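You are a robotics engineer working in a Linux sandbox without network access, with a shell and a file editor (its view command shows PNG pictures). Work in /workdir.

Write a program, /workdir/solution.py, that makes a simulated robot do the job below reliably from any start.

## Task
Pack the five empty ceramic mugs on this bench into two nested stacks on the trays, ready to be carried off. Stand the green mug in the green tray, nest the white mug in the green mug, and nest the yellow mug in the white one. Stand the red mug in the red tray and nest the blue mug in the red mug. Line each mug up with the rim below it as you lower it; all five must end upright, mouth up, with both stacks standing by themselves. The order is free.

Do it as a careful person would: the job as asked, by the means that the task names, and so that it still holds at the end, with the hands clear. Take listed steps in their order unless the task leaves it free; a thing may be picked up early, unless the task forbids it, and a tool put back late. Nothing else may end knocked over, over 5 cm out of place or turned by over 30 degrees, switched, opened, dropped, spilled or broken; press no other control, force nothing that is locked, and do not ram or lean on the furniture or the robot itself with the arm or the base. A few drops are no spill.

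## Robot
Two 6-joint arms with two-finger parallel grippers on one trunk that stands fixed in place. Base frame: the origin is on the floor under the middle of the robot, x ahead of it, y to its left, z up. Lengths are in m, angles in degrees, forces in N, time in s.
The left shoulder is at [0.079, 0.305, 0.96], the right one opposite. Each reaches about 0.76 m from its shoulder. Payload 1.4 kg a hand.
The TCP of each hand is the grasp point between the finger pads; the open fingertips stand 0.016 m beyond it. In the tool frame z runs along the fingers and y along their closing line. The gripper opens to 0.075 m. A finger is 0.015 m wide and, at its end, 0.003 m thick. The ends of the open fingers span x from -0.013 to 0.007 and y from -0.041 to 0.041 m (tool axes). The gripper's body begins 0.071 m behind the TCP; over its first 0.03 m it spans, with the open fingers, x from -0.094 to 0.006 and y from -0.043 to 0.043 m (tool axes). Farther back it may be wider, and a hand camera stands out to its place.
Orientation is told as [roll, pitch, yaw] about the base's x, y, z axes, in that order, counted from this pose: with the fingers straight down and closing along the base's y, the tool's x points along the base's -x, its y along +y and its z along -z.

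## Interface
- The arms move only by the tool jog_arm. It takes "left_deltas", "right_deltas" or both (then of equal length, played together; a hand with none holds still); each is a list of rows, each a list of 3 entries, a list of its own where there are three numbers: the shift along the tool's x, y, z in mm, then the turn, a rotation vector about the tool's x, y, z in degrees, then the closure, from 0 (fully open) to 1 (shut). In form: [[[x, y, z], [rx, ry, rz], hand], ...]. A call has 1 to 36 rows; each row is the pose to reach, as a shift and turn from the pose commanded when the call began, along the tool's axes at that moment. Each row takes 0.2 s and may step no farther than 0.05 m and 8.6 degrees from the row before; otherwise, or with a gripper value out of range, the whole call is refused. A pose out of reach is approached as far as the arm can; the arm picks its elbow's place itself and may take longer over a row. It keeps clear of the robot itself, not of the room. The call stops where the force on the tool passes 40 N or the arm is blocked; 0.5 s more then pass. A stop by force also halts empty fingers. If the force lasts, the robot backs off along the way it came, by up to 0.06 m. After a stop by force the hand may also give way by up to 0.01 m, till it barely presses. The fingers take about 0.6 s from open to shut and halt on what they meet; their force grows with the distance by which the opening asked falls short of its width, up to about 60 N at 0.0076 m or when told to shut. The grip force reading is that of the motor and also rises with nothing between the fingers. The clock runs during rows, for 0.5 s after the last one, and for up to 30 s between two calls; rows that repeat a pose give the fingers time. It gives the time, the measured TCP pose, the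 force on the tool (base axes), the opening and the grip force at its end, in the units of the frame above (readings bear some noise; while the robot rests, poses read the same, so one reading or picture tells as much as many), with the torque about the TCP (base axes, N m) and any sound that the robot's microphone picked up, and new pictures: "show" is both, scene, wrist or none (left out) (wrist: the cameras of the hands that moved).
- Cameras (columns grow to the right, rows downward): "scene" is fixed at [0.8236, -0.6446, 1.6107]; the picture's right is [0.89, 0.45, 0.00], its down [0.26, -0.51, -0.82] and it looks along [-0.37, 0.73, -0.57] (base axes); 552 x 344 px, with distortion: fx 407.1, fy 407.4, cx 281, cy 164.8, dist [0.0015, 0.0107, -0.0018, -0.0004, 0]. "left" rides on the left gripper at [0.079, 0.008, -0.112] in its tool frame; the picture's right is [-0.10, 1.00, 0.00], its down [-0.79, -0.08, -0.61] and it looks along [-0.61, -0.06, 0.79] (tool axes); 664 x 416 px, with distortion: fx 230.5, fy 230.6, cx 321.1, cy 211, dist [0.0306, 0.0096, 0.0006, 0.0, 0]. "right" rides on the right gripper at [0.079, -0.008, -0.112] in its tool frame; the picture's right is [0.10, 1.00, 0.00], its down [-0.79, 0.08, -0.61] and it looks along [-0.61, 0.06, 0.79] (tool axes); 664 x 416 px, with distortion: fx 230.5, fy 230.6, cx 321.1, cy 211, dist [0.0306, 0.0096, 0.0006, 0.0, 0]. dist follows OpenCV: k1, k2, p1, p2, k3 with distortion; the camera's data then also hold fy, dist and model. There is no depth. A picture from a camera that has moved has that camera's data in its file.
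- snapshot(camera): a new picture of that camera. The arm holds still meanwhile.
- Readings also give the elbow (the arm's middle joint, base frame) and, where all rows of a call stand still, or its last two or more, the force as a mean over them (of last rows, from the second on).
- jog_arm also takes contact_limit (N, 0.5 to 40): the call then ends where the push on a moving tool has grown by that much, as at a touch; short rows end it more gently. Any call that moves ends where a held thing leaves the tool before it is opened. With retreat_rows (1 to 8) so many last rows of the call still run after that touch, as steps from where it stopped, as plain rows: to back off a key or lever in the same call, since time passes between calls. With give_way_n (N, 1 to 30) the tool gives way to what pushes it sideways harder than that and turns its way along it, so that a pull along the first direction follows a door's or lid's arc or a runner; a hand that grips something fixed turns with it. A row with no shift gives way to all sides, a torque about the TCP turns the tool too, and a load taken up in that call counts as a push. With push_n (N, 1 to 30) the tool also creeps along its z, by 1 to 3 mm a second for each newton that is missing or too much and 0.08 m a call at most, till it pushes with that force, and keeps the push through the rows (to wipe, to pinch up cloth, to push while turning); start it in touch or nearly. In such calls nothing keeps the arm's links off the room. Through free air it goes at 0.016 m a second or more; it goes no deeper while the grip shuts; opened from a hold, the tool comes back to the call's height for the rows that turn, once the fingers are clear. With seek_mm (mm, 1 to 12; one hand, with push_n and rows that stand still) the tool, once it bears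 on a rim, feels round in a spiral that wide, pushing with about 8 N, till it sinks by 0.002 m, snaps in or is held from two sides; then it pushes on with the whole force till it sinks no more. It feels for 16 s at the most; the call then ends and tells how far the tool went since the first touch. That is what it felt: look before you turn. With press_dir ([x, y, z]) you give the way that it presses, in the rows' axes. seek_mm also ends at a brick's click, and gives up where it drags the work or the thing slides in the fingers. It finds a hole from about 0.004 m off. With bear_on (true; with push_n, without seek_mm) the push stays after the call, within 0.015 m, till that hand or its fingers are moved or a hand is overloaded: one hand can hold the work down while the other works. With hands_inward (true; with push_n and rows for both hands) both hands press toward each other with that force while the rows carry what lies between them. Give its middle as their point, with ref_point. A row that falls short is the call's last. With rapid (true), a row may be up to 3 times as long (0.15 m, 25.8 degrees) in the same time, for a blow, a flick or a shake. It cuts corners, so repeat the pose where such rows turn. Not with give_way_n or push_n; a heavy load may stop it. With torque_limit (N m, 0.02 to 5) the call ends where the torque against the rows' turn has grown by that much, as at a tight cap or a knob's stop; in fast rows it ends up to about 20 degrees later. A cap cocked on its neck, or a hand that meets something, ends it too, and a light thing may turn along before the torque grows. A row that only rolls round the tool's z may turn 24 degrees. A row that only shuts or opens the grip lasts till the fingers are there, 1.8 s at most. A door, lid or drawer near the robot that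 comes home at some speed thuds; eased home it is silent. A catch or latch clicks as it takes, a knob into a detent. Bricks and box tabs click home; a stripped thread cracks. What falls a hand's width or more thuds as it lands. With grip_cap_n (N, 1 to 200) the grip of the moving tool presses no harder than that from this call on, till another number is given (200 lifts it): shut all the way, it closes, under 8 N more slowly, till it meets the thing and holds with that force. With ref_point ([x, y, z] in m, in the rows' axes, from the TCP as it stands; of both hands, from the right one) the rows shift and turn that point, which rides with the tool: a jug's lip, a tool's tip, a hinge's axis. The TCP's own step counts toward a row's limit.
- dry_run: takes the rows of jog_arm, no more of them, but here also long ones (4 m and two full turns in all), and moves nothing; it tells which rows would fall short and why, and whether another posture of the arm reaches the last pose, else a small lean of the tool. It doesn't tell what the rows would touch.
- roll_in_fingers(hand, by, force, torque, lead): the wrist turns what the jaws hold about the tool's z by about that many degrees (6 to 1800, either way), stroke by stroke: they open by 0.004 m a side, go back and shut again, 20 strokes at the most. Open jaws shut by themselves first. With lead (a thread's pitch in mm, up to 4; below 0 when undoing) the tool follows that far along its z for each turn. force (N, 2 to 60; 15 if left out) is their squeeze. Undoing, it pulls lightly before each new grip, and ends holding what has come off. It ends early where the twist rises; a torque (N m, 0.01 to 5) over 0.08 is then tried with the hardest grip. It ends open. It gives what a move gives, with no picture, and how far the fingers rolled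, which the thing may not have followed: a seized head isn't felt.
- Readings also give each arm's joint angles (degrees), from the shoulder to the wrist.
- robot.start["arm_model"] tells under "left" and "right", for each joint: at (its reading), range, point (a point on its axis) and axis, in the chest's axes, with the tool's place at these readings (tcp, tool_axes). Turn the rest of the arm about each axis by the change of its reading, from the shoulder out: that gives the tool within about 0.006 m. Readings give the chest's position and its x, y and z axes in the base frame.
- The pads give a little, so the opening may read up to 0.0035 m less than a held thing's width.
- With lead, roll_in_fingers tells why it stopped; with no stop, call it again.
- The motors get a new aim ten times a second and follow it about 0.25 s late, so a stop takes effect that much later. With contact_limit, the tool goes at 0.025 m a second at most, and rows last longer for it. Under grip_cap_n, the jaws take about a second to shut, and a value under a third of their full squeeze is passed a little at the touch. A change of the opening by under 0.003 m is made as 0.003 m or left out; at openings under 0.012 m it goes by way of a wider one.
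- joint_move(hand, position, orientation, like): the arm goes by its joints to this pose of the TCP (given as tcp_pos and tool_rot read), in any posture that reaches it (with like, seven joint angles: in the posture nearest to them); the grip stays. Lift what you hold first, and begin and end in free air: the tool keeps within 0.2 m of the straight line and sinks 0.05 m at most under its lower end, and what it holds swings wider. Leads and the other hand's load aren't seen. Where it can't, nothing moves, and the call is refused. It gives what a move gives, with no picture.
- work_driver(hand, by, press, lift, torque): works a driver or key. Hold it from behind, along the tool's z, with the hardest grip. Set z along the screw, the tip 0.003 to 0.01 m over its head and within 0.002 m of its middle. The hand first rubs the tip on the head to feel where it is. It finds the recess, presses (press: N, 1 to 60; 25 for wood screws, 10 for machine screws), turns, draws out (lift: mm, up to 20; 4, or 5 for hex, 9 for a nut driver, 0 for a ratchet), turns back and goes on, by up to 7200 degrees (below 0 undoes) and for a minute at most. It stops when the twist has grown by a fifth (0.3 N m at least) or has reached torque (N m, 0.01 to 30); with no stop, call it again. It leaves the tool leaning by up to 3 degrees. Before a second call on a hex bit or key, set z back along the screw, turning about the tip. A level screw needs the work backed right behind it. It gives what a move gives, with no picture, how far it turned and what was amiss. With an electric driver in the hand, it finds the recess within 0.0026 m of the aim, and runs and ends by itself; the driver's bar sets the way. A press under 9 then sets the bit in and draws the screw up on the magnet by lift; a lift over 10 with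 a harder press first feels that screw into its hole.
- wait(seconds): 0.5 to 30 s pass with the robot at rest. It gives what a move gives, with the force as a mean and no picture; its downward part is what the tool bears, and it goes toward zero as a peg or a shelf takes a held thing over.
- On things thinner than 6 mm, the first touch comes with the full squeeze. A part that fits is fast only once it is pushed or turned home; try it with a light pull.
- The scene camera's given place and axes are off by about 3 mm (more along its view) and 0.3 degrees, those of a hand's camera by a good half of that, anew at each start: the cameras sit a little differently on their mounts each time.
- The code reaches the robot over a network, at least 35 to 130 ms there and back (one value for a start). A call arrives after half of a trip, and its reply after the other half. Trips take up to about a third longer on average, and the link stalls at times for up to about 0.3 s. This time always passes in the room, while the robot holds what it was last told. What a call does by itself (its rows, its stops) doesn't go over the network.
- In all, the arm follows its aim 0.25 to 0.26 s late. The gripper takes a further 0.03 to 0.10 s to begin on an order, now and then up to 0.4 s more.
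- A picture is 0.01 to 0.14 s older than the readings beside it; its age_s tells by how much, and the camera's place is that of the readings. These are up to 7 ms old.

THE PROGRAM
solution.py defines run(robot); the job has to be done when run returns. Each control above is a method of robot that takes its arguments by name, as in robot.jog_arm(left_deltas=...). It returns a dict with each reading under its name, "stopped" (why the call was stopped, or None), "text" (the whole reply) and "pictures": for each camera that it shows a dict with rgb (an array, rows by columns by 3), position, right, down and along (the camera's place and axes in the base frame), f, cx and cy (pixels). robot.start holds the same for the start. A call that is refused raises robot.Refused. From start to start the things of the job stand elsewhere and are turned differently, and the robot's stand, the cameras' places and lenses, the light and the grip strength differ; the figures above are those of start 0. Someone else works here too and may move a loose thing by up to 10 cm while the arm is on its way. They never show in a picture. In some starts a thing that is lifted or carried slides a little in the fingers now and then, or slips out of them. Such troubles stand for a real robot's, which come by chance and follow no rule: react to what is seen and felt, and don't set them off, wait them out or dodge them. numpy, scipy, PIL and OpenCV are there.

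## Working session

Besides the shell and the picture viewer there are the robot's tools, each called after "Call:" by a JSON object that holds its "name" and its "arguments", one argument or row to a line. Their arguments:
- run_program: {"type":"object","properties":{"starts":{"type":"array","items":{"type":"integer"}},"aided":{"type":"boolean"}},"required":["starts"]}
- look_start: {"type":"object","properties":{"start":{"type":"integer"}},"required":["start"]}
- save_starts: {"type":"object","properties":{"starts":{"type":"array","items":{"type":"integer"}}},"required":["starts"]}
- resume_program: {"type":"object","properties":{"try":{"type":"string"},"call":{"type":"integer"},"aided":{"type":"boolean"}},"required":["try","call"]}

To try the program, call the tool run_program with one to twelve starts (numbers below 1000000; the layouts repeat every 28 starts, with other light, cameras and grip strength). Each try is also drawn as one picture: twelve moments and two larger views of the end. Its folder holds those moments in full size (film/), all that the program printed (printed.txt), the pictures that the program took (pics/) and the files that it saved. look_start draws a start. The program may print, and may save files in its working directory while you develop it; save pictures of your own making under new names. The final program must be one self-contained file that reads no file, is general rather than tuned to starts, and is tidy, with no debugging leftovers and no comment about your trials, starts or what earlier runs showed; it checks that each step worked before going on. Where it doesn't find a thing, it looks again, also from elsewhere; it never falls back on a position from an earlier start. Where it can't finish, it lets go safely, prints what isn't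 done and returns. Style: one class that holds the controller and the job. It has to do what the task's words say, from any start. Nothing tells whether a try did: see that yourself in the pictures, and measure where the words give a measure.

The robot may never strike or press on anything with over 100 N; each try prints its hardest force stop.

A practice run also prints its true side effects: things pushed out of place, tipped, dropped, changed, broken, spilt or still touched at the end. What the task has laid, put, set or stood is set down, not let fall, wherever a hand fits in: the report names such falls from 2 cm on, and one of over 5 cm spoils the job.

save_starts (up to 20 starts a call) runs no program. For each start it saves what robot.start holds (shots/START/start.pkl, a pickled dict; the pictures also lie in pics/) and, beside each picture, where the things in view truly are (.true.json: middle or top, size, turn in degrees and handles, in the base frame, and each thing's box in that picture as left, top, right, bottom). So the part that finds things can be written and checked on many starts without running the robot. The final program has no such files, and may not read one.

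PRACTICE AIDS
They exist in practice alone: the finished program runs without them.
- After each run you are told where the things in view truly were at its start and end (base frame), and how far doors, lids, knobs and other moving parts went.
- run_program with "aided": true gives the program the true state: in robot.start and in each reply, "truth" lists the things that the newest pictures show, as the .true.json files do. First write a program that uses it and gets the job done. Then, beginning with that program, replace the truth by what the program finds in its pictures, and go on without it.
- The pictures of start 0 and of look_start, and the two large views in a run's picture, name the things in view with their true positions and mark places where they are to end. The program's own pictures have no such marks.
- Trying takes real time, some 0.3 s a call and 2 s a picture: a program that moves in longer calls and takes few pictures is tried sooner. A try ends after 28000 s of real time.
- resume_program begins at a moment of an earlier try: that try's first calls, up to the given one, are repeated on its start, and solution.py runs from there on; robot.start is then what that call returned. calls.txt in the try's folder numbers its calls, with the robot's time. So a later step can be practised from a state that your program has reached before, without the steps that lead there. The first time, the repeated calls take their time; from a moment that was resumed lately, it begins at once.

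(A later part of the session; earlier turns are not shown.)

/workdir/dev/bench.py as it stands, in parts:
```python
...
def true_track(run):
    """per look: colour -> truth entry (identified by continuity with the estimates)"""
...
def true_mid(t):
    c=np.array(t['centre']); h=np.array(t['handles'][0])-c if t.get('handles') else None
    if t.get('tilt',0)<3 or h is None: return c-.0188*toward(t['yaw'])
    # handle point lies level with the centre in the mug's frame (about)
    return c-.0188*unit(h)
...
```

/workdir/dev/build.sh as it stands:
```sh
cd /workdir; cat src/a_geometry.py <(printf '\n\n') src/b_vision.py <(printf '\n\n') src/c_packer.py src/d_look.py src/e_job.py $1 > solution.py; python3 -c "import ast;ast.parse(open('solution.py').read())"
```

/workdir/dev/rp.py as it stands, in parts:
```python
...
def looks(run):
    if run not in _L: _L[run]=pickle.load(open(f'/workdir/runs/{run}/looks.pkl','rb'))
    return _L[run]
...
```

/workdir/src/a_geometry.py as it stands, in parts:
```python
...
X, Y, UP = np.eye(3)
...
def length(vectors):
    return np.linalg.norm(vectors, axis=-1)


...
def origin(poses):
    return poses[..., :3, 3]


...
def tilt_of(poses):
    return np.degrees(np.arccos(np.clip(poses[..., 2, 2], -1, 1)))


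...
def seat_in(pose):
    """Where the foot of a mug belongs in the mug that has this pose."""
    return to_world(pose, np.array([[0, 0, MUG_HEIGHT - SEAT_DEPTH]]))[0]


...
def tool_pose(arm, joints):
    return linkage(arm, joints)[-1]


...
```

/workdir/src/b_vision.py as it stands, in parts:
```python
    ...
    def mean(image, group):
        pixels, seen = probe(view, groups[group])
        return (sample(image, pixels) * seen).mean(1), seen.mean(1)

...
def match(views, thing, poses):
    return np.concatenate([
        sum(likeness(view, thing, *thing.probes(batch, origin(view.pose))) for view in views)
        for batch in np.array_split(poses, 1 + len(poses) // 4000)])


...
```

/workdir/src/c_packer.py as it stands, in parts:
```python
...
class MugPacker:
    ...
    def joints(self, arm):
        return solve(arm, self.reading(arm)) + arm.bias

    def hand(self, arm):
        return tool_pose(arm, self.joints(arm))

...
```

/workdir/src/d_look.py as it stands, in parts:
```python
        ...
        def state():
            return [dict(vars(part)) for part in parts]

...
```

Call:
{"name": "run_program", "arguments": {
  "starts": [131,132,133,134,135,136,137,138,139],
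  "aided": true
}}

```text
start 131: the program ran to its end; ended at 691 s after 275 calls; force stops 0; side effects: none; picture: runs/035_start131/film.png
truly, at the start (base frame, m): mug middle [0.449, 0.2, 0.927], turned -87.0 degrees; passed tray top [0.667, 0.201, 0.883], turned 133.0 degrees; mug middle [0.455, 0.475, 0.927], turned -157.0 degrees; mug middle [0.442, 0.056, 0.927], turned -142.0 degrees; mug middle [0.452, -0.11, 0.927], turned 87.0 degrees; repair tray top [0.65, -0.062, 0.883], turned 166.0 degrees; mug middle [0.628, -0.255, 0.927], turned -137.0 degrees; passed tray middle [0.667, 0.201, 0.895], turned 133.0 degrees; record bench black drawer middle [0.555, 0.025, 0.757], slid to 0.0 (shut 0.0, open 0.34); record bench beige drawer middle [0.555, 0.605, 0.757], slid to 0.0 (shut 0.0, open 0.34); repair tray middle [0.65, -0.062, 0.895], turned 166.0 degrees
truly, at the end (base frame, m): mug middle [0.661, 0.205, 0.931], turned 172.0 degrees; passed tray top [0.667, 0.201, 0.883], turned 133.0 degrees; mug middle [0.661, 0.205, 1.023], turned 171.0 degrees; mug middle [0.659, 0.203, 1.114], turned 173.0 degrees; mug middle [0.64, -0.067, 0.931], turned -158.0 degrees; repair tray top [0.65, -0.062, 0.883], turned 166.0 degrees; mug middle [0.64, -0.067, 1.023], turned -158.0 degrees; passed tray middle [0.667, 0.201, 0.895], turned 133.0 degrees; record cleaner pump button middle [0.682, 0.525, 1.014], slid to -0.0 (shut 0.0, open 0.003); record cleaner vacuum switch middle [0.672, 0.585, 1.022], turned to -0.0 degrees (shut 0.0, open 50.0); repair tray middle [0.65, -0.062, 0.895], turned 166.0 degrees
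truly, parts that move: record bench black drawer slides from 0 (shut) to 340 (open) mm: 0 at the start, 0 to 0 on the way, 0 at the end; record bench beige drawer slides from 0 (shut) to 340 (open) mm: 0 at the start, 0 to 0 on the way, 0 at the end; record cleaner pump button slides from 0 (shut) to 3 (open) mm: -0 at the start, -0 to -0 on the way, -0 at the end; record cleaner vacuum switch turns from 0 (shut) to 50 (open) degrees: -0 at the start, -0 to -0 on the way, -0 at the end; suction wand turns from 0 (shut) to 85 (open) degrees: 0 at the start, 0 to 0 on the way, 0 at the end; velvet lips slides from 0 (shut) to 5 (open) mm: -0 at the start, -0 to -0 on the way, -0 at the end
Both stacks stand.

start 132: the program ran to its end; ended at 1383 s after 473 calls; force stops 0; side effects: none; picture: runs/035_start132/film.png
truly, at the start (base frame, m): mug middle [0.44, 0.075, 0.927], turned 170.0 degrees; passed tray top [0.64, 0.047, 0.883], turned -6.0 degrees; mug middle [0.495, 0.318, 0.927], turned 126.0 degrees; mug middle [0.474, -0.105, 0.927], turned 0.0 degrees; mug middle [0.426, -0.268, 0.927], turned -90.0 degrees; repair tray top [0.72, -0.24, 0.883], turned -160.0 degrees; mug middle [0.545, -0.435, 0.927], turned 72.0 degrees; record bench beige drawer middle [0.555, 0.305, 0.757], slid to 0.0 (shut 0.0, open 0.34); record bench black drawer middle [0.555, -0.275, 0.757], slid to 0.0 (shut 0.0, open 0.34); velvet brush middle [0.507, 0.605, 0.896], turned -90.0 degrees; record cleaner pump button middle [0.682, 0.225, 1.014], slid to -0.0 (shut 0.0, open 0.003); passed tray middle [0.64, 0.047, 0.895], turned -6.0 degrees; repair tray middle [0.72, -0.24, 0.895], turned -160.0 degrees
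truly, at the end (base frame, m): mug middle [0.621, 0.044, 0.931], turned 161.0 degrees; passed tray top [0.64, 0.047, 0.883], turned -6.0 degrees; mug middle [0.621, 0.046, 1.022], turned 158.0 degrees; mug middle [0.618, 0.049, 1.114], turned 156.0 degrees; mug middle [0.7, -0.244, 0.931], turned -175.0 degrees; repair tray top [0.72, -0.24, 0.883], turned -160.0 degrees; mug middle [0.7, -0.244, 1.023], turned -175.0 degrees; record cleaner vacuum switch middle [0.672, 0.285, 1.022], turned to -0.0 degrees (shut 0.0, open 50.0); record cleaner pump button middle [0.682, 0.225, 1.014], slid to -0.0 (shut 0.0, open 0.003); velvet brush middle [0.507, 0.605, 0.896], turned -90.0 degrees; record bench beige drawer middle [0.555, 0.305, 0.757], slid to 0.0 (shut 0.0, open 0.34); velvet lips middle [0.761, 0.225, 1.034], slid to -0.0 (shut 0.0, open 0.005); record cleaner motor switch middle [0.672, 0.555, 1.022], turned to -0.0 degrees (shut 0.0, open 50.0); record bench black drawer middle [0.555, -0.275, 0.757], slid to 0.0 (shut 0.0, open 0.34); repair tray middle [0.72, -0.24, 0.895], turned -160.0 degrees; passed tray middle [0.64, 0.047, 0.895], turned -6.0 degrees
truly, parts that move: record bench beige drawer slides from 0 (shut) to 340 (open) mm: 0 at the start, 0 to 0 on the way, 0 at the end; record bench black drawer slides from 0 (shut) to 340 (open) mm: 0 at the start, 0 to 0 on the way, 0 at the end; record cleaner pump button slides from 0 (shut) to 3 (open) mm: -0 at the start, -0 to -0 on the way, -0 at the end; record cleaner vacuum switch turns from 0 (shut) to 50 (open) degrees: -0 at the start, -0 to -0 on the way, -0 at the end; record cleaner motor switch turns from 0 (shut) to 50 (open) degrees: -0 at the start, -0 to -0 on the way, -0 at the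 end; velvet lips slides from 0 (shut) to 5 (open) mm: -0 at the start, -0 to -0 on the way, -0 at the end; suction wand turns from 0 (shut) to 85 (open) degrees: 0 at the start, 0 to 0 on the way, 0 at the end; record cleaner platter turns from 0 (shut) to 360 (open) degrees: 0 at the start, 0 to 0 on the way, 0 at the end
Setback with the blue mug: it has slipped out of the fingers
Setback with the yellow mug: it has slipped out of the fingers
Setback with the blue mug: it has slipped out of the fingers
Setback with the yellow mug: stopped in row 10 (left hand): the arm was blocked; the commanded pose is now the measured one
Both stacks stand.

start 133: the program ran to its end; ended at 719 s after 337 calls; force stops 0; side effects: none; picture: runs/035_start133/film.png
truly, at the start (base frame, m): mug middle [0.45, 0.12, 0.927], turned -94.0 degrees; passed tray top [0.613, 0.201, 0.884], turned 94.0 degrees; mug middle [0.526, 0.439, 0.927], turned 122.0 degrees; mug middle [0.478, 0.001, 0.927], turned 0.0 degrees; mug middle [0.403, -0.168, 0.927], turned -109.0 degrees; repair tray top [0.705, -0.118, 0.883], turned -98.0 degrees; mug middle [0.543, -0.35, 0.927], turned 19.0 degrees; record bench beige drawer middle [0.505, 0.455, 0.757], slid to 0.0 (shut 0.0, open 0.34); record bench black drawer middle [0.505, -0.125, 0.757], slid to 0.0 (shut 0.0, open 0.34); passed tray middle [0.613, 0.201, 0.896], turned 94.0 degrees; repair tray middle [0.705, -0.118, 0.895], turned -98.0 degrees
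truly, at the end (base frame, m): mug middle [0.608, 0.213, 0.933], turned 139.0 degrees; passed tray top [0.613, 0.201, 0.884], turned 94.0 degrees; mug middle [0.604, 0.204, 1.024], turned 171.0 degrees; mug middle [0.606, 0.205, 1.115], turned 170.0 degrees; mug middle [0.695, -0.132, 0.931], turned -141.0 degrees; repair tray top [0.705, -0.118, 0.883], turned -98.0 degrees; mug middle [0.692, -0.126, 1.023], turned -165.0 degrees; record cleaner pump button middle [0.632, 0.375, 1.014], slid to -0.0 (shut 0.0, open 0.003); record cleaner vacuum switch middle [0.622, 0.435, 1.022], turned to -0.0 degrees (shut 0.0, open 50.0); passed tray middle [0.613, 0.201, 0.896], turned 94.0 degrees; velvet lips middle [0.711, 0.375, 1.034], slid to -0.0 (shut 0.0, open 0.005); suction wand middle [0.75, 0.376, 1.043], turned to 0.0 degrees (shut 0.0, open 85.0); record bench beige drawer middle [0.505, 0.455, 0.757], slid to 0.0 (shut 0.0, open 0.34); record bench black drawer middle [0.505, -0.125, 0.757], slid to 0.0 (shut 0.0, open 0.34)
truly, parts that move: record bench beige drawer slides from 0 (shut) to 340 (open) mm: 0 at the start, 0 to 0 on the way, 0 at the end; record bench black drawer slides from 0 (shut) to 340 (open) mm: 0 at the start, 0 to 0 on the way, 0 at the end; suction wand turns from 0 (shut) to 85 (open) degrees: 0 at the start, 0 to 0 on the way, 0 at the end; record cleaner vacuum switch turns from 0 (shut) to 50 (open) degrees: -0 at the start, -0 to -0 on the way, -0 at the end; record cleaner pump button slides from 0 (shut) to 3 (open) mm: -0 at the start, -0 to -0 on the way, -0 at the end; velvet lips slides from 0 (shut) to 5 (open) mm: -0 at the start, -0 to -0 on the way, -0 at the end; record cleaner platter turns from 0 (shut) to 360 (open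) degrees: 0 at the start, 0 to 0 on the way, 0 at the end; record cleaner motor switch turns from 0 (shut) to 50 (open) degrees: -0 at the start, -0 to -0 on the way, -0 at the end
Both stacks stand.

start 134: the program ran to its end; ended at 942 s after 428 calls; force stops 0; side effects: none; picture: runs/035_start134/film.png
truly, at the start (base frame, m): mug middle [0.483, 0.307, 0.927], turned -111.0 degrees; passed tray top [0.722, 0.223, 0.883], turned 173.0 degrees; mug middle [0.453, 0.577, 0.927], turned 151.0 degrees; mug middle [0.528, 0.156, 0.927], turned 0.0 degrees; mug middle [0.462, -0.012, 0.927], turned 117.0 degrees; repair tray top [0.633, -0.016, 0.883], turned 87.0 degrees; mug middle [0.685, -0.263, 0.927], turned -30.0 degrees; record bench beige drawer middle [0.555, 0.505, 0.757], slid to 0.0 (shut 0.0, open 0.34); record bench black drawer middle [0.555, -0.075, 0.757], slid to 0.0 (shut 0.0, open 0.34); record cleaner pump button middle [0.682, 0.425, 1.014], slid to -0.0 (shut 0.0, open 0.003); passed tray middle [0.722, 0.223, 0.895], turned 173.0 degrees; repair tray middle [0.633, -0.016, 0.895], turned 87.0 degrees
truly, at the end (base frame, m): mug middle [0.706, 0.222, 0.931], turned 172.0 degrees; passed tray top [0.722, 0.223, 0.883], turned 173.0 degrees; mug middle [0.706, 0.222, 1.023], turned 174.0 degrees; mug middle [0.706, 0.223, 1.115], turned 172.0 degrees; mug middle [0.625, -0.029, 0.931], turned -136.0 degrees; repair tray top [0.633, -0.016, 0.883], turned 87.0 degrees; mug middle [0.622, -0.025, 1.023], turned -150.0 degrees; record cleaner pump button middle [0.682, 0.425, 1.014], slid to -0.0 (shut 0.0, open 0.003); record cleaner vacuum switch middle [0.672, 0.485, 1.022], turned to -0.0 degrees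 (shut 0.0, open 50.0); velvet lips middle [0.761, 0.425, 1.034], slid to -0.0 (shut 0.0, open 0.005)
truly, parts that move: record bench beige drawer slides from 0 (shut) to 340 (open) mm: 0 at the start, 0 to 0 on the way, 0 at the end; record bench black drawer slides from 0 (shut) to 340 (open) mm: 0 at the start, 0 to 0 on the way, 0 at the end; record cleaner pump button slides from 0 (shut) to 3 (open) mm: -0 at the start, -0 to -0 on the way, -0 at the end; velvet lips slides from 0 (shut) to 5 (open) mm: -0 at the start, -0 to -0 on the way, -0 at the end; record cleaner vacuum switch turns from 0 (shut) to 50 (open) degrees: -0 at the start, -0 to -0 on the way, -0 at the end; suction wand turns from 0 (shut) to 85 (open) degrees: 0 at the start, 0 to 0 on the way, 0 at the end; record cleaner platter turns from 0 (shut) to 360 (open) degrees: 0 at the start, 0 to 0 on the way, 0 at the end; record cleaner motor switch turns from 0 (shut) to 50 (open) degrees: -0 at the start, -0 to -0 on the way, -0 at the end
Setback with the white mug: it has not stayed upright in its place
Both stacks stand.

start 135: the program ran to its end; ended at 766 s after 343 calls; force stops 0; side effects: none; picture: runs/035_start135/film.png
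truly, at the start (base frame, m): mug middle [0.476, 0.104, 0.927], turned -34.0 degrees; passed tray top [0.71, 0.034, 0.883], turned 74.0 degrees; mug middle [0.466, 0.223, 0.927], turned -2.0 degrees; mug middle [0.464, -0.064, 0.927], turned -96.0 degrees; mug middle [0.508, -0.229, 0.927], turned 166.0 degrees; repair tray top [0.732, -0.228, 0.883], turned 4.0 degrees; mug middle [0.509, -0.373, 0.927], turned 9.0 degrees; record bench beige drawer middle [0.555, 0.505, 0.757], slid to 0.0 (shut 0.0, open 0.34); record bench black drawer middle [0.555, -0.075, 0.757], slid to 0.0 (shut 0.0, open 0.34); record cleaner pump button middle [0.682, 0.425, 1.014], slid to -0.0 (shut 0.0, open 0.003); repair tray middle [0.732, -0.228, 0.895], turned 4.0 degrees
truly, at the end (base frame, m): mug middle [0.691, 0.039, 0.931], turned 163.0 degrees; passed tray top [0.71, 0.034, 0.883], turned 74.0 degrees; mug middle [0.691, 0.04, 1.023], turned 159.0 degrees; mug middle [0.692, 0.04, 1.115], turned 160.0 degrees; mug middle [0.72, -0.231, 0.931], turned -174.0 degrees; repair tray top [0.732, -0.228, 0.883], turned 4.0 degrees; mug middle [0.72, -0.231, 1.023], turned -174.0 degrees; record cleaner pump button middle [0.682, 0.425, 1.014], slid to -0.0 (shut 0.0, open 0.003); record cleaner vacuum switch middle [0.672, 0.485, 1.022], turned to -0.0 degrees (shut 0.0, open 50.0); velvet lips middle [0.761, 0.425, 1.034], slid to -0.0 (shut 0.0, open 0.005)
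truly, parts that move: record bench beige drawer slides from 0 (shut) to 340 (open) mm: 0 at the start, 0 to 0 on the way, 0 at the end; record bench black drawer slides from 0 (shut) to 340 (open) mm: 0 at the start, 0 to 0 on the way, 0 at the end; record cleaner pump button slides from 0 (shut) to 3 (open) mm: -0 at the start, -0 to -0 on the way, -0 at the end; velvet lips slides from 0 (shut) to 5 (open) mm: -0 at the start, -0 to -0 on the way, -0 at the end; record cleaner vacuum switch turns from 0 (shut) to 50 (open) degrees: -0 at the start, -0 to -0 on the way, -0 at the end; suction wand turns from 0 (shut) to 85 (open) degrees: 0 at the start, 0 to 0 on the way, 0 at the end
Both stacks stand.

start 136: the program ran to its end; ended at 712 s after 279 calls; force stops 0; side effects: none; picture: runs/035_start136/film.png
truly, at the start (base frame, m): mug middle [0.456, 0.128, 0.927], turned 90.0 degrees; passed tray top [0.636, 0.167, 0.883], turned -3.0 degrees; mug middle [0.482, 0.436, 0.927], turned -71.0 degrees; mug middle [0.444, -0.004, 0.927], turned 89.0 degrees; mug middle [0.48, -0.178, 0.927], turned -82.0 degrees; repair tray top [0.679, -0.124, 0.883], turned -128.0 degrees; mug middle [0.456, -0.33, 0.927], turned 101.0 degrees; record bench beige drawer middle [0.555, 0.405, 0.757], slid to 0.0 (shut 0.0, open 0.34); record bench black drawer middle [0.555, -0.175, 0.757], slid to 0.0 (shut 0.0, open 0.34); passed tray middle [0.636, 0.167, 0.895], turned -3.0 degrees; record cleaner pump button middle [0.682, 0.325, 1.014], slid to -0.0 (shut 0.0, open 0.003); repair tray middle [0.679, -0.124, 0.895], turned -128.0 degrees
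truly, at the end (base frame, m): mug middle [0.622, 0.168, 0.931], turned 165.0 degrees; passed tray top [0.636, 0.167, 0.883], turned -3.0 degrees; mug middle [0.622, 0.167, 1.023], turned 167.0 degrees; mug middle [0.623, 0.169, 1.114], turned 165.0 degrees; mug middle [0.673, -0.128, 0.931], turned -164.0 degrees; repair tray top [0.679, -0.124, 0.883], turned -128.0 degrees; mug middle [0.673, -0.128, 1.023], turned -163.0 degrees; record cleaner vacuum switch middle [0.672, 0.385, 1.022], turned to -0.0 degrees (shut 0.0, open 50.0); record cleaner pump button middle [0.682, 0.325, 1.014], slid to -0.0 (shut 0.0, open 0.003); passed tray middle [0.636, 0.167, 0.895], turned -3.0 degrees; velvet lips middle [0.761, 0.325, 1.034], slid to -0.0 (shut 0.0, open 0.005); record bench beige drawer middle [0.555, 0.405, 0.757], slid to 0.0 (shut 0.0, open 0.34); repair tray middle [0.679, -0.124, 0.895], turned -128.0 degrees; record bench black drawer middle [0.555, -0.175, 0.757], slid to 0.0 (shut 0.0, open 0.34)
truly, parts that move: record bench beige drawer slides from 0 (shut) to 340 (open) mm: 0 at the start, 0 to 0 on the way, 0 at the end; record bench black drawer slides from 0 (shut) to 340 (open) mm: 0 at the start, 0 to 0 on the way, 0 at the end; record cleaner pump button slides from 0 (shut) to 3 (open) mm: -0 at the start, -0 to -0 on the way, -0 at the end; velvet lips slides from 0 (shut) to 5 (open) mm: -0 at the start, -0 to -0 on the way, -0 at the end; record cleaner vacuum switch turns from 0 (shut) to 50 (open) degrees: -0 at the start, -0 to -0 on the way, -0 at the end; suction wand turns from 0 (shut) to 85 (open) degrees: 0 at the start, 0 to 0 on the way, 0 at the end; record cleaner platter turns from 0 (shut) to 360 (open) degrees: 0 at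 the start, 0 to 0 on the way, 0 at the end; record cleaner motor switch turns from 0 (shut) to 50 (open) degrees: -0 at the start, -0 to -0 on the way, -0 at the end
Both stacks stand.

start 137: the program ran to its end; ended at 689 s after 305 calls; force stops 0; side effects: none; picture: runs/035_start137/film.png
truly, at the start (base frame, m): mug middle [0.408, 0.136, 0.927], turned 129.0 degrees; passed tray top [0.6, 0.143, 0.884], turned 0.0 degrees; mug middle [0.529, 0.453, 0.927], turned 120.0 degrees; mug middle [0.478, 0.003, 0.927], turned 0.0 degrees; mug middle [0.429, -0.125, 0.927], turned 78.0 degrees; repair tray top [0.676, -0.135, 0.883], turned 93.0 degrees; mug middle [0.587, -0.374, 0.927], turned -17.0 degrees; record bench beige drawer middle [0.505, 0.355, 0.757], slid to 0.0 (shut 0.0, open 0.34); record bench black drawer middle [0.505, -0.225, 0.757], slid to 0.0 (shut 0.0, open 0.34); passed tray middle [0.6, 0.143, 0.896], turned 0.0 degrees; record cleaner pump button middle [0.632, 0.275, 1.014], slid to -0.0 (shut 0.0, open 0.003); velvet brush middle [0.457, 0.655, 0.896], turned -90.0 degrees; repair tray middle [0.676, -0.135, 0.895], turned 93.0 degrees; velvet lips middle [0.711, 0.275, 1.034], slid to -0.0 (shut 0.0, open 0.005)
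truly, at the end (base frame, m): mug middle [0.588, 0.144, 0.933], turned 164.0 degrees; passed tray top [0.6, 0.143, 0.884], turned 0.0 degrees; mug middle [0.587, 0.143, 1.024], turned 165.0 degrees; mug middle [0.586, 0.146, 1.115], turned 160.0 degrees; mug middle [0.666, -0.148, 0.931], turned -135.0 degrees; repair tray top [0.676, -0.135, 0.883], turned 93.0 degrees; mug middle [0.661, -0.14, 1.023], turned -165.0 degrees; record cleaner vacuum switch middle [0.622, 0.335, 1.022], turned to -0.0 degrees (shut 0.0, open 50.0); record cleaner pump button middle [0.632, 0.275, 1.014], slid to -0.0 (shut 0.0, open 0.003); velvet lips middle [0.711, 0.275, 1.034], slid to -0.0 (shut 0.0, open 0.005); passed tray middle [0.6, 0.143, 0.896], turned 0.0 degrees; suction wand middle [0.75, 0.276, 1.043], turned to 0.0 degrees (shut 0.0, open 85.0); record cleaner motor switch middle [0.622, 0.605, 1.022], turned to -0.0 degrees (shut 0.0, open 50.0); repair tray middle [0.676, -0.135, 0.895], turned 93.0 degrees; velvet brush middle [0.457, 0.655, 0.896], turned -90.0 degrees
truly, parts that move: record bench beige drawer slides from 0 (shut) to 340 (open) mm: 0 at the start, 0 to 0 on the way, 0 at the end; record bench black drawer slides from 0 (shut) to 340 (open) mm: 0 at the start, 0 to 0 on the way, 0 at the end; record cleaner pump button slides from 0 (shut) to 3 (open) mm: -0 at the start, -0 to -0 on the way, -0 at the end; velvet lips slides from 0 (shut) to 5 (open) mm: -0 at the start, -0 to -0 on the way, -0 at the end; suction wand turns from 0 (shut) to 85 (open) degrees: 0 at the start, 0 to 0 on the way, 0 at the end; record cleaner vacuum switch turns from 0 (shut) to 50 (open) degrees: -0 at the start, -0 to -0 on the way, -0 at the end; record cleaner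 motor switch turns from 0 (shut) to 50 (open) degrees: -0 at the start, -0 to -0 on the way, -0 at the end; record cleaner platter turns from 0 (shut) to 360 (open) degrees: 0 at the start, 0 to 0 on the way, 0 at the end
Both stacks stand.

start 138: the program ran to its end; ended at 783 s after 326 calls; force stops 0; side effects: none; picture: runs/035_start138/film.png
truly, at the start (base frame, m): mug middle [0.449, 0.168, 0.927], turned -147.0 degrees; passed tray top [0.65, 0.097, 0.883], turned 0.0 degrees; mug middle [0.546, 0.324, 0.927], turned 13.0 degrees; mug middle [0.453, 0.0, 0.927], turned 92.0 degrees; mug middle [0.439, -0.172, 0.927], turned 107.0 degrees; repair tray top [0.665, -0.213, 0.883], turned -174.0 degrees; mug middle [0.652, -0.373, 0.927], turned 13.0 degrees; record bench beige drawer middle [0.555, 0.505, 0.757], slid to 0.0 (shut 0.0, open 0.34); record bench black drawer middle [0.555, -0.075, 0.757], slid to 0.0 (shut 0.0, open 0.34); repair tray middle [0.665, -0.213, 0.895], turned -174.0 degrees; passed tray middle [0.65, 0.097, 0.895], turned 0.0 degrees; record cleaner pump button middle [0.682, 0.425, 1.014], slid to -0.0 (shut 0.0, open 0.003)
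truly, at the end (base frame, m): mug middle [0.634, 0.104, 0.931], turned 160.0 degrees; passed tray top [0.65, 0.097, 0.883], turned 0.0 degrees; mug middle [0.634, 0.103, 1.022], turned 161.0 degrees; mug middle [0.632, 0.105, 1.114], turned 161.0 degrees; mug middle [0.654, -0.221, 0.931], turned -172.0 degrees; repair tray top [0.665, -0.213, 0.883], turned -174.0 degrees; mug middle [0.654, -0.221, 1.023], turned -173.0 degrees; record cleaner pump button middle [0.682, 0.425, 1.014], slid to -0.0 (shut 0.0, open 0.003); record cleaner vacuum switch middle [0.672, 0.485, 1.022], turned to -0.0 degrees (shut 0.0, open 50.0); repair tray middle [0.665, -0.213, 0.895], turned -174.0 degrees; passed tray middle [0.65, 0.097, 0.895], turned 0.0 degrees; velvet lips middle [0.761, 0.425, 1.034], slid to -0.0 (shut 0.0, open 0.005)
truly, parts that move: record bench beige drawer slides from 0 (shut) to 340 (open) mm: 0 at the start, 0 to 0 on the way, 0 at the end; record bench black drawer slides from 0 (shut) to 340 (open) mm: 0 at the start, 0 to 0 on the way, 0 at the end; record cleaner pump button slides from 0 (shut) to 3 (open) mm: -0 at the start, -0 to -0 on the way, -0 at the end; record cleaner vacuum switch turns from 0 (shut) to 50 (open) degrees: -0 at the start, -0 to -0 on the way, -0 at the end; velvet lips slides from 0 (shut) to 5 (open) mm: -0 at the start, -0 to -0 on the way, -0 at the end; suction wand turns from 0 (shut) to 85 (open) degrees: 0 at the start, 0 to 0 on the way, 0 at the end; record cleaner platter turns from 0 (shut) to 360 (open) degrees: 0 at the start, 0 to 0 on the way, 0 at the end
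Setback with the blue mug: it has slipped out of the fingers
Both stacks stand.

start 139: the program ran to its end; ended at 980 s after 398 calls; force stops 0; side effects: none; picture: runs/035_start139/film.png
truly, at the start (base frame, m): mug middle [0.452, 0.17, 0.927], turned -178.0 degrees; passed tray top [0.749, 0.281, 0.883], turned 9.0 degrees; mug middle [0.514, 0.434, 0.927], turned 47.0 degrees; mug middle [0.459, -0.058, 0.927], turned -77.0 degrees; mug middle [0.446, -0.221, 0.927], turned -73.0 degrees; repair tray top [0.669, -0.099, 0.883], turned -178.0 degrees; mug middle [0.609, -0.278, 0.927], turned 92.0 degrees; record bench black drawer middle [0.555, 0.025, 0.757], slid to 0.0 (shut 0.0, open 0.34); record bench beige drawer middle [0.555, 0.605, 0.757], slid to 0.0 (shut 0.0, open 0.34); repair tray middle [0.669, -0.099, 0.895], turned -178.0 degrees; passed tray middle [0.749, 0.281, 0.895], turned 9.0 degrees
truly, at the end (base frame, m): mug middle [0.73, 0.282, 0.931], turned 178.0 degrees; passed tray top [0.749, 0.281, 0.883], turned 9.0 degrees; mug middle [0.729, 0.281, 1.022], turned 180.0 degrees; mug middle [0.725, 0.279, 1.114], turned 179.0 degrees; mug middle [0.655, -0.11, 0.931], turned -162.0 degrees; repair tray top [0.669, -0.099, 0.883], turned -178.0 degrees; mug middle [0.655, -0.109, 1.023], turned -162.0 degrees; record cleaner pump button middle [0.682, 0.525, 1.014], slid to -0.0 (shut 0.0, open 0.003); record cleaner vacuum switch middle [0.672, 0.585, 1.022], turned to -0.0 degrees (shut 0.0, open 50.0); repair tray middle [0.669, -0.099, 0.895], turned -178.0 degrees
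truly, parts that move: record bench black drawer slides from 0 (shut) to 340 (open) mm: 0 at the start, 0 to 0 on the way, 0 at the end; record bench beige drawer slides from 0 (shut) to 340 (open) mm: 0 at the start, 0 to 0 on the way, 0 at the end; record cleaner pump button slides from 0 (shut) to 3 (open) mm: -0 at the start, -0 to -0 on the way, -0 at the end; record cleaner vacuum switch turns from 0 (shut) to 50 (open) degrees: -0 at the start, -0 to -0 on the way, -0 at the end; velvet lips slides from 0 (shut) to 5 (open) mm: -0 at the start, -0 to -0 on the way, -0 at the end; suction wand turns from 0 (shut) to 85 (open) degrees: 0 at the start, 0 to 0 on the way, 0 at the end
Setback with the green mug: it has slipped out of the fingers
Both stacks stand.
```

```bash
cd /workdir; grep -n -B16 -A14 "blocked" runs/035_start132/log.txt | cut -c1-190 | head -60; echo; grep -n -B22 -A12 "not stayed" runs/035_start134/log.txt | cut -c1-190; tail -qn1 runs/035_*/log.txt
```

```text
103-246   let_go 
104-250   look#52 3s yellow~3mm/3°
105-250 advance yellow
106-253  look#53 3s
107-259  look#54 6s white~4mm/1°
108-259  pick left handle pitch 65 at [43.8  3. ] yaw 117 to [63.9  4. ] yaw 156
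109-263   look#55 3s yellow~25mm/0° held w13.7 tilt0.2 z24 e85/125 pitch65
110-263  nest 
111-266   look#56 3s yellow~223mm/38° held w13.7 tilt1.4 z226 e94/126 pitch64
112-269   look#57 1s yellow~143mm/1° held w13.7 tilt0.9 z230 e99/131 pitch64 yellow-seat [ 2.4 -5.7 39.3] t0.9
113-269   watch 
114-273   look#58 4s held w13.7 tilt0.8 z228 e125/166 pitch64 yellow-seat [ 2.7 -5.6 37.9] t0.8
115-280   look#59 7s yellow~28mm/1° held w13.7 tilt0.3 z203 e109/182 pitch64 yellow-seat [-2.4  5.5 12.9] t0.3
116-287   look#60 6s yellow~11mm/2° held w13.7 tilt2.1 z193 e125/183 pitch67 yellow-seat [-3.2 -0.   3.3] t2.1
117-294   look#61 6s yellow~5mm/1° held w13.7 tilt2.8 z196 e125/187 pitch69 yellow-seat [-5.4  3.5  6.5] t2.8
118-298   look#62 3s yellow~5mm/2° held w13.7 tilt1.0 z196 e129/186 pitch70 yellow-seat [-2.4  0.1  6.5] t1.0
119:   STOP 299 stopped in row 10 (left hand): the arm was blocked; the commanded pose is now the measured one
120:      ! nest stopped in row 10 (left hand): the arm was blocked; the commanded pose is now the measured one
121:     ! advance stopped in row 10 (left hand): the arm was blocked; the commanded pose is now the measured one
122-300 empty_hand 
123-303  look#63 4s yellow~17mm/0° held w13.7 tilt1.3 z213 e93/131 pitch70 yellow-seat [-2.3  0.6 23.3] t1.3
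124-303  put_aside 
125-304   set_down 
126-308    lower 
127-310    let_go 
128-314    look#64 2s yellow~10mm/0°
129-314 empty_hand 
130-319 review#65 9s g78/185P w158/225P y158/232 r115/227P b96/107F90
131-319 advance blue
132-323  look#66 2s
133-327  look#67 2s
134-327  pick right rim pitch 25 at [ 45.  -43.4] yaw 101 to [ 43.6 -44.9] yaw 173
135-331   look#68 2s blue~20mm/1° held w5.7 tilt90.4 z56 e102/124 pitch27

74-208   look#43 4s white~325mm/2° held w13.8 tilt2.4 z114 e91/129 pitch62
75-211   look#44 8s white~130mm/21° held w13.8 tilt1.8 z128 e80/133 pitch61 white-seat [-0.8  4.8 33.1] t1.8
76-211   watch 
77-215   look#45 11s held w13.8 tilt2.6 z127 e113/189 pitch61 white-seat [-0.9  4.2 32.3] t2.6
78-221   look#46 6s white~20mm/3° held w13.8 tilt0.3 z108 e127/190 pitch61 white-seat [-0.5  1.1 12.5] t0.3
79-225   look#47 4s white~4mm/1° held w13.8 tilt0.4 z104 e125/189 pitch61 white-seat [-0.8 -1.2  8.8] t0.4
80-232   look#48 6s held w13.8 tilt0.4 z105 e126/190 pitch61 white-seat [ 1.   0.7 10.2] t0.4
81-239   look#49 5s held w13.8 tilt0.3 z105 e122/188 pitch61 white-seat [-0.9  1.3  9.5] t0.3
82-239   lower 
83-244   look#50 4s white~10mm/1° held w13.8 tilt1.0 z95 e91/144 pitch60 white-seat [ 1.9  0.5 -0.3] t1.0
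84-248   look#51 10s white~22mm/1° held w13.8 tilt0.6 z116 e117/187 pitch60 white-seat [-2.5  0.3 21.2] t0.6
85-251   look#52 7s white~17mm/0° held w13.8 tilt0.4 z133 e81/132 pitch60 white-seat [-1.3  1.2 38.2] t0.4
86-258   look#53 4s white~33mm/4° held w13.7 tilt3.1 z101 e121/188 pitch63 white-seat [-5.7  3.1  5.8] t3.1
87-263   look#54 4s white~4mm/2° held w13.7 tilt1.4 z101 e120/187 pitch64 white-seat [-2.5  0.3  5.9] t1.4
88-270   look#55 3s held w13.7 tilt2.7 z99 e118/186 pitch67 white-seat [-3.5  1.3  4. ] t2.7
89-277   look#56 5s white~6mm/2° held w13.7 tilt1.5 z105 e115/185 pitch69 white-seat [-2.7 -1.1  9.6] t1.5
90-284   look#57 6s white~8mm/5° held w13.7 tilt6.3 z100 e127/194 pitch75 white-seat [-7.3  2.5  4.9] t6.3
91-291   look#58 3s white~6mm/6° held w13.7 tilt0.8 z98 e130/192 pitch76 white-seat [-1.6  2.   3.2] t0.8
92-291   lower 
93-296   look#59 3s held w13.7 tilt1.0 z97 e107/157 pitch76 white-seat [-1.8 -0.3  1.6] t1.0
94-296   let_go 
95-301   look#60 3s white~3mm/8° white-seat [-3.1 -0.4 -0.9] t9.0
96:     ! advance it has not stayed upright in its place
97-301 empty_hand 
98-301 empty_hand 
99-306 review#61 4s g61/163P w152/181 y177/242 r83/189P b166/200P white-seat [-3.2 -0.5 -0.7] t8.9
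100-306 advance white
101-309  look#62 2s white-seat [-4.3 -1.4 -1.7] t8.8
102-315  look#63 3s white-seat [-4.  -0.2 -1.4] t8.6
103-319  pick left handle pitch 70 at [72.2 22.1] yaw 171 to [72.5 22.1] yaw 173
104-323   look#64 4s white~31mm/1° held w13.8 tilt9.5 z125 e83/135 pitch71 white-seat [-8.8  0.4 29.6] t9.5
105-323  nest 
106-326   look#65 2s white~20mm/7° held w13.8 tilt2.7 z108 e87/136 pitch71 white-seat [ 0.8  4.7 12.8] t2.7
107-326   watch 
108-330   look#66 7s held w13.8 tilt2.6 z107 e125/191 pitch71 white-seat [ 1.6  4.2 12.4] t2.6
end 275 None 1703s cpu 350s
end 473 None 3574s cpu 791s
end 337 None 1689s cpu 298s
end 428 None 2159s cpu 408s
end 343 None 1780s cpu 309s
end 279 None 1781s cpu 360s
end 305 None 1629s cpu 297s
end 326 None 2032s cpu 371s
end 398 None 2228s cpu 474s
```

```bash
cd /workdir; grep -h -B3 -A6 "left the tool" runs/035_*/log.txt | grep -v "empty_hand" | cut -c1-170; python3 dev/bench.py $(cd runs; ls -d 035_*) | cut -c1-420
```

```text
 65  look#13 3s
 65  pick right rim pitch 35 at [ 54.  -45.1] yaw 72 to [ 53.9 -44.8] yaw 148
 69   look#14 4s blue~29mm/0° held w6.2 tilt0.2 z29 e50/83 pitch35
   STOP 70 stopped in row 6 (right hand): the held thing left the tool; the commanded pose is now the measured one
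     ! advance it has slipped out of the fingers
 79 review#15 26s g133/210 w95/154 y111/191 r101/200P b74/114F0
 79 advance green
 82  look#16 22s
--
164  pick left rim pitch 55 at [ 45.6 -10.3] yaw -0 to [43.6 19.1] yaw 74
168   look#36 16s yellow~6mm/7° held w3.6 tilt6.9 z5 e52/99 pitch61
171  look#37 14s yellow~44mm/9° held w3.4 tilt6.8 z16 e60/104 pitch61
   STOP 172 stopped in row 7 (left hand): the held thing left the tool; the commanded pose is now the measured one
     ! advance it has slipped out of the fingers
181 review#38 21s g68/173P w159/210P y157/234F0 r116/225P b69/112F0
181 advance blue
184  look#39 20s
--
211  pick right handle pitch 55 at [ 50.4 -47.4] yaw 144 to [ 71.9 -23.9] yaw -175
215   look#46 8s blue~9mm/2° held w13.4 tilt1.8 z9 e42/82 pitch55
215  nest 
   STOP 216 stopped in row 9 (right hand): the held thing left the tool; the commanded pose is now the measured one
      ! nest it has slipped out of the fingers
     ! advance it has slipped out of the fingers
225 review#47 22s g60/167P w165/215P y159/234F0 r102/198P b106/121F91
225 advance yellow
--
 62  look#13 3s
 68  look#14 1s
 69  pick right rim pitch 55 at [ 70.1 -35.7] yaw 21 to [ 44.9 -33.7] yaw 115
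   STOP 71 stopped in row 7 (right hand): the held thing left the tool; the commanded pose is now the measured one
      ! pick it has slipped out of the fingers
     ! advance it has slipped out of the fingers
 80 review#15 22s g134/187 w115/160 y149/218 r108/220P b160/204F0
 80 advance green
--
140  look#29 13s yellow~3mm/0°
140  pick left handle pitch 55 at [46.5 17.4] yaw -177 to [73.8 27.9] yaw 178
144   look#30 10s green~11mm/1° held w13.9 tilt1.2 z10 e65/120 pitch54
   STOP 145 stopped in row 12 (left hand): the held thing left the tool; the commanded pose is now the measured one
     ! advance it has slipped out of the fingers
154 review#31 22s g135/202F0 w118/154 y148/223 r64/167P b131/177P
154 advance green
157  look#32 1s
035_start131 60 0 
035_start132 97 1 #69 b*:14mm t-4(5) y-5
035_start133 70 0 
035_start134 87 0 
035_start135 73 4 #26 g:0mm t+0(0) y+31 | #30 g*:1mm t-2(3) y+20 | #31 g*:5mm t-2(5) y+19 | #32 g:3mm t+0(0) y+19
035_start136 63 0 
035_start137 68 0 
035_start138 69 6 #0 w:3mm t+0(0) y+20 | #15 w:2mm t+0(0) y+20 | #26 w*:3mm t+1(1) y-19 | #52 b*:1mm t+0(1) y-20 | #53 b*:4mm t-0(1) y-19 | #54 b*:4mm t-1(2) y-18
035_start139 80 0 
```

```bash
cd /workdir; sed -n 280,292p runs/035_start132/calls.txt | cut -c1-250; cat > dev/sinks.py <<'EOF'
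import sys,re; sys.path.insert(0,'/workdir/dev')
from bench import *
run=sys.argv[1]; TT=true_track(run)
for k in range(int(sys.argv[2]),int(sys.argv[3])+1):
    A,L=state(run,k,'before'); B,_=state(run,k,'after')
    for n,a in A.arms.items():
        if a.held and a.held.level:
            b=B.arms[n]; m=a.held; pre=A.hand(a)@a.grip; T=TT[k]
            tr=1000*(true_mid(T[m.colour])-true_mid(T[m.below.colour])-0.0916*UP) if m.colour in T and m.below.colour in T else None
            print(k,L['reps'][0][0],'pre',1000*(origin(pre)-seat_in(m.below.pose)),'t%.1f'%tilt_of(pre),'post',1000*(origin(b.held.pose)-seat_in(b.held.below.pose)),'true',tr,T[m.colour].get('tilt'),'trim',a.trim,'dbias',b.bias-a.bias,'F',A.readings[n+'_force'])
EOF
python3 dev/sinks.py 035_start132 57 63;  python3 dev/sinks.py 035_start134 45 59
```

```text
280 969.4 s snapshot
281 978.9 s jog_arm
282 981.5 s jog_arm
283 984.1 s jog_arm
284 986.7 s jog_arm
285 986.7 s snapshot
286 986.9 s snapshot
287 987.1 s snapshot
288 995.4 s jog_arm
289 998.0 s jog_arm
290 1000.6 s jog_arm
291 1003.2 s jog_arm
292 1003.3 s snapshot
57 268 pre [ 2.2  2.2 32.4] t0.7 post [ 2.4 -5.7 39.3] true [ 2.9 -4.3 38.4] 0 trim [0. 0. 0. 0. 0. 0.] dbias [-1.1  1.2 -3.1  1.5 -1.   0.2] F [5.9, -2.9, 3.3]
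58 271 pre [ 2.2 -6.  37.7] t0.8 post [ 2.7 -5.6 37.9] true [ 2.9 -4.3 37.4] 0 trim [0. 0. 0. 0. 0. 0.] dbias [-0.  -0.1  0.2 -0.2 -0.   0. ] F [1.5, -0.7, -0.4]
59 278 pre [-1.7  1.9 15.1] t0.2 post [-2.4  5.5 12.9] true [-1.1  4.7 13.4] 1 trim [ 0.2  1.1 -0.5  0.6 -0.5  0.4] dbias [ 0.1 -0.2  0.4  0.  -0.3 -0.1] F [2.0, -1.1, -0.4]
60 285 pre [-0.1 -1.   7.3] t0.2 post [-3.2 -0.   3.3] true [-0.6 -0.3 -0.8] 4 trim [ 0.4  1.5 -0.4  0.  -0.1  0.3] dbias [ 0.  -0.1  0.2 -0.1 -0.   0. ] F [10.1, -4.8, 4.1]
61 292 pre [-2.5  2.7 10.1] t0.2 post [-5.4  3.5  6.5] true [-2.6  2.7  3.2] 5 trim [ 0.3  1.3 -0.6  0.6 -0.2  0.3] dbias [-0.  -0.1  0.3 -0.  -0.  -0.1] F [3.6, -1.0, -1.0]
62 296 pre [-1.4  0.3  7.1] t0.3 post [-2.4  0.1  6.5] true [-0.3  0.4  7.4] 2 trim [ 0.2  1.5 -0.9  1.  -0.5  0.4] dbias [-0.  -0.   0.1 -0.  -0.1  0. ] F [-2.9, 1.1, -4.9]
63 302 pre [-6.5  3.3 20.6] t1.7 post [-2.3  0.6 23.3] true [-3.7  2.  21.7] 3 trim [0. 0. 0. 0. 0. 0.] dbias [-0.1  0.2 -0.5  0.3  0.   0.1] F [0.4, 1.1, -1.8]
45 213 pre [-0.8  4.4 32.4] t1.8 post [-0.9  4.2 32.3] true [-2.   3.  32.4] 1 trim [0. 0. 0. 0. 0. 0.] dbias [-0.   0.1 -0.2  0.1  0.  -0.1] F [-2.7, 0.7, -2.1]
46 219 pre [-0.6  0.1 13.4] t0.2 post [-0.5  1.1 12.5] true [ 0.   2.3 14.4] 2 trim [ 0.1  1.1 -0.8  1.2 -0.4  0.2] dbias [ 0.1  0.2 -0.1  0.  -0.1 -0. ] F [5.0, 0.5, 0.7]
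47 223 pre [-0.9 -0.6  8.8] t0.2 post [-0.8 -1.2  8.8] true [-1.   0.  10.4] 2 trim [ 0.1  1.  -0.5  0.9 -0.3  0.2] dbias [-0.  0. -0. -0.  0.  0.] F [-0.6, 1.5, -1.6]
48 230 pre [ 0.6  0.5 10. ] t0.3 post [ 1.   0.7 10.2] true [ 1.   2.3 11.4] 2 trim [ 0.2  1.2 -1.1  1.4 -0.3  0.3] dbias [ 0.   0.  -0.1  0.   0.1  0. ] F [-5.3, 0.7, -5.1]
49 237 pre [-0.6  0.6 10. ] t0.2 post [-0.9  1.3  9.5] true [-1.   2.3 11.4] 2 trim [ 0.3  1.1 -0.9  1.3 -0.1  0.3] dbias [ 0.   0.   0.  -0.1 -0.  -0. ] F [4.3, 0.5, -0.3]
50 242 pre [ 0.3  3.1 -2.5] t0.5 post [ 1.9  0.5 -0.3] true [0.  0.3 0.4] 2 trim [ 0.  0. -0.  0. -0.  0.] dbias [-0.3  0.1 -0.3 -0.  -0.2  0.1] F [8.1, -1.4, 2.7]
51 246 pre [-1.3 -0.8 23.1] t0.6 post [-2.5  0.3 21.2] true [-3.   1.3 22.4] 2 trim [ 0.  0. -0.  0. -0.  0.] dbias [ 0.1 -0.1  0.1  0.2  0.3 -0.1] F [6.0, -1.3, 1.4]
52 250 pre [-0.8  1.  37.1] t0.8 post [-1.3  1.2 38.2] true [-2.   1.3 38.4] 1 trim [0. 0. 0. 0. 0. 0.] dbias [ 0.  -0.2  0.2 -0.   0.1  0.1] F [-0.8, -0.2, -2.6]
53 256 pre [-2.4  0.4 11.6] t0.4 post [-5.7  3.1  5.8] true [-3.5  2.5  3.9] 6 trim [ 0.2  0.8 -0.6  1.5 -0.1  0.5] dbias [ 0.   0.4 -0.5  0.3 -0.3 -0. ] F [-3.2, 0.9, -4.2]
54 261 pre [-1.5  0.4  6.7] t0.1 post [-2.5  0.3  5.9] true [-1.4  0.2  3.5] 4 trim [ 0.3  1.2 -0.8  1.4 -0.3  0.3] dbias [ 0.   0.   0.1 -0.1 -0.   0. ] F [3.1, -0.6, -2.3]
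55 268 pre [0.1 0.5 9.3] t0.3 post [-3.5  1.3  4. ] true [-1.5  1.6  1.6] 7 trim [ 0.3  1.  -1.1  1.3 -0.3  0.3] dbias [-0.1  0.1 -0.1  0.  -0.1 -0. ] F [5.3, -0.9, 0.5]
56 275 pre [-1.3 -1.2 10.5] t0.3 post [-2.7 -1.1  9.6] true [-1.4 -0.8  7.6] 4 trim [ 0.2  1.  -0.8  1.1 -0.1  0.3] dbias [-0.  -0.   0.1 -0.1 -0.  -0. ] F [-1.0, 0.3, -3.4]
57 282 pre [-0.7  2.2 11. ] t0.3 post [-7.3  2.5  4.9] true [-2.5  3.6  3.6] 7 trim [ 0.2  0.9 -1.   1.5 -0.4  0.4] dbias [ 0.   0.1  0.1 -0.2  0.  -0.1] F [2.5, 0.4, -1.2]
58 289 pre [-1.7  1.1  5.3] t0.3 post [-1.6  2.   3.2] true [-2.3  2.2  0.6] 3 trim [ 0.2 -0.2 -1.   1.3 -0.   0.4] dbias [ 0.   0.  -0.1  0.1  0.2  0. ] F [3.9, 0.1, -1.1]
59 294 pre [-1.6  1.7  0.2] t0.6 post [-1.8 -0.3  1.6] true [-2.3 -0.1 -0.4] 3 trim [ 0. -0. -0.  0. -0.  0.] dbias [-0.1  0.  -0.2 -0.   0.1 -0.1] F [1.6, -0.6, 1.1]
```

```bash
cd /workdir; cat > dev/trims.py <<'EOF'
import sys,re; sys.path.insert(0,'/workdir/dev')
from bench import *
rows=[]
for run in sorted(os.listdir('runs')):
    if not re.match(sys.argv[1],run) or not os.path.exists(f'runs/{run}/looks.pkl'): continue
    had=False
    for k,L in enumerate(looks(run)):
        if len(L['args'])<3: had=False; continue
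        A,_=state(run,k,'before'); B,_=state(run,k,'after')
        for n,a in A.arms.items():
            if a.held and a.held.level and abs(a.trim).max()>.15:
                j=A.joints(a); d=1000*(origin(tool_pose(a,j+a.trim)@a.grip)-origin(tool_pose(a,j)@a.grip))
                dp=tilt_of(np.linalg.inv(a.grip))-tilt_of(np.linalg.inv(B.arms[n].grip))
                rows.append((had,d,dp,length((origin(a.held.pose)-a.base)[:2]),a.held.level,run,k,a.trim)); had=True
for first in (False,True):
    R=[r for r in rows if r[0]==first]; D=np.array([r[1] for r in R]); print('later' if first else 'first',len(R),'mean',D.mean(0),'sd',D.std(0),'z pct',np.percentile(D[:,2],[0,5,25,50,75,100]),'trim',np.mean([r[7] for r in R],0),np.std([r[7] for r in R],0))
    dp=np.array([r[2] for r in R]); print('  pitch change pct',np.percentile(dp,[0,5,25,50,75,90,95,100]))
R=[r for r in rows if not r[0]]
for r in sorted(R,key=lambda r:r[1][2])[:14]: print(r[5],r[6],r[1],'dp %.1f reach %.2f lvl %d'%r[2:5])
print([(r[5][-3:],r[6],round(r[2],1)) for r in rows if abs(r[2])>1.5])
EOF
python3 dev/trims.py '03'
```

```text
first 91 mean [ -1.9   2.7 -10.5] sd [1.5 1.1 4.8] z pct [-23.2 -15.9 -12.4 -11.1  -8.9  10.9] trim [ 0.2  1.  -0.8  1.4 -0.2  0.2] [0.1 0.3 0.5 0.3 0.2 0.1]
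  pitch change pct [-1.  -0.6 -0.2  0.   0.4  1.2  2.1  3.2]
later 177 mean [-1.8  2.7 -8.8] sd [1.7 1.5 6. ] z pct [-21.8 -15.6 -11.9 -10.   -7.6  12.4] trim [ 0.2  0.9 -0.8  1.4 -0.2  0.2] [0.1 0.5 0.4 0.3 0.2 0.1]
  pitch change pct [-0.8 -0.4 -0.   0.2  1.   2.4  3.3  7.3]
034_start127 55 [ -3.7   4.5 -23.2] dp -0.8 reach 0.63 lvl 2
035_start135 68 [  0.3   2.8 -20.7] dp -0.2 reach 0.70 lvl 2
034_start126 40 [  0.2   2.9 -17.4] dp -0.1 reach 0.68 lvl 2
035_start138 45 [ -1.6   4.  -16.8] dp -0.0 reach 0.61 lvl 2
030_start121 16 [ -3.8  -0.1 -15.9] dp 0.8 reach 0.71 lvl 1
030_start119 37 [ -5.    3.  -15.8] dp 3.2 reach 0.62 lvl 1
034_start128 66 [ -1.2   3.1 -15.7] dp -0.2 reach 0.64 lvl 2
030_start112 21 [ -4.1   0.9 -15. ] dp 0.6 reach 0.73 lvl 1
030_start121 11 [ -5.    2.4 -15. ] dp 0.3 reach 0.70 lvl 1
034_start126 26 [ -2.7   1.7 -14.9] dp -0.2 reach 0.69 lvl 1
034_start129 16 [ -2.8   2.7 -14.4] dp 0.3 reach 0.76 lvl 1
034_start124 42 [ -0.7   2.8 -14.1] dp -0.5 reach 0.63 lvl 2
035_start134 83 [ -0.2   4.4 -13.8] dp -0.4 reach 0.67 lvl 2
034_start127 40 [ -5.2   3.4 -13.6] dp -0.4 reach 0.64 lvl 1
[('114', 17, np.float64(1.7)), ('115', 58, np.float64(1.9)), ('115', 70, np.float64(1.8)), ('115', 105, np.float64(2.6)), ('115', 106, np.float64(3.3)), ('115', 107, np.float64(1.6)), ('116', 16, np.float64(2.1)), ('116', 17, np.float64(2.0)), ('116', 18, np.float64(1.6)), ('116', 42, np.float64(2.8)), ('118', 27, np.float64(2.1)), ('118', 28, np.float64(5.8)), ('119', 37, np.float64(3.2)), ('121', 31, np.float64(3.4)), ('121', 32, np.float64(1.8)), ('121', 34, np.float64(4.4)), ('121', 49, np.float64(2.4)), ('121', 68, np.float64(2.9)), ('121', 69, np.float64(2.0)), ('125', 22, np.float64(3.1)), ('125', 23, np.float64(5.3)), ('125', 44, np.float64(2.0)), ('129', 17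, np.float64(7.3)), ('129', 24, np.float64(3.4)), ('129', 26, np.float64(2.2)), ('132', 30, np.float64(3.2)), ('132', 60, np.float64(2.4)), ('132', 61, np.float64(2.6)), ('132', 80, np.float64(2.4)), ('134', 53, np.float64(2.5)), ('134', 55, np.float64(2.9)), ('134', 56, np.float64(1.7)), ('134', 57, np.float64(6.5)), ('134', 68, np.float64(6.9)), ('138', 63, np.float64(3.1)), ('139', 24, np.float64(2.1)), ('139', 72, np.float64(1.9)), ('139', 73, np.float64(1.6)), ('139', 75, np.float64(3.3)), ('139', 76, np.float64(2.0))]
```

```bash
cd /workdir; cat dev/mkresume.py; sed -n 248,254p runs/035_start134/calls.txt
```

```text
"""mkresume.py RUN k [adopt arm] : builds solution.py that goes on from the state after look k"""
import sys; sys.path.insert(0,'/workdir/dev')
from seq import *
import base64,subprocess
run,k=sys.argv[1],int(sys.argv[2])
b=pickle.load(open(f'/workdir/dev/seq/{run}.pkl','rb'))[k][1] if run<'020' else looks(run)[k]['after']
print('last call of that look:',looks(run)[k]['reps'][-1][0])
code=open('/workdir/dev/hook_log.py').read()+f'''
import base64
def _survey(self):
    D=pickle.loads(base64.b64decode({base64.b64encode(b)!r})); D.pop('setbacks',None); D['readings'].update(self.readings); vars(self).update(D)
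    for t in self.things: t.probes=globals()[t.probes]; t.outline=globals()[t.outline]
    for n in {sys.argv[3:]!r}: self.arms[n].load=0.; self.adopt_reading(self.arms[n])
    if 'RESUME' in globals(): return RESUME(self)
    for arm in self.arms.values(): self.empty_hand(arm)
    self.review()
MugPacker.survey=_survey
'''
open('/tmp/hook_r.py','w').write(code); subprocess.run(['bash','/workdir/dev/build.sh','/tmp/hook_r.py'])
248 569.2 s snapshot
249 580.6 s jog_arm
250 580.6 s snapshot
251 580.8 s snapshot
252 590.6 s jog_arm
253 593.2 s jog_arm
254 595.9 s jog_arm
```

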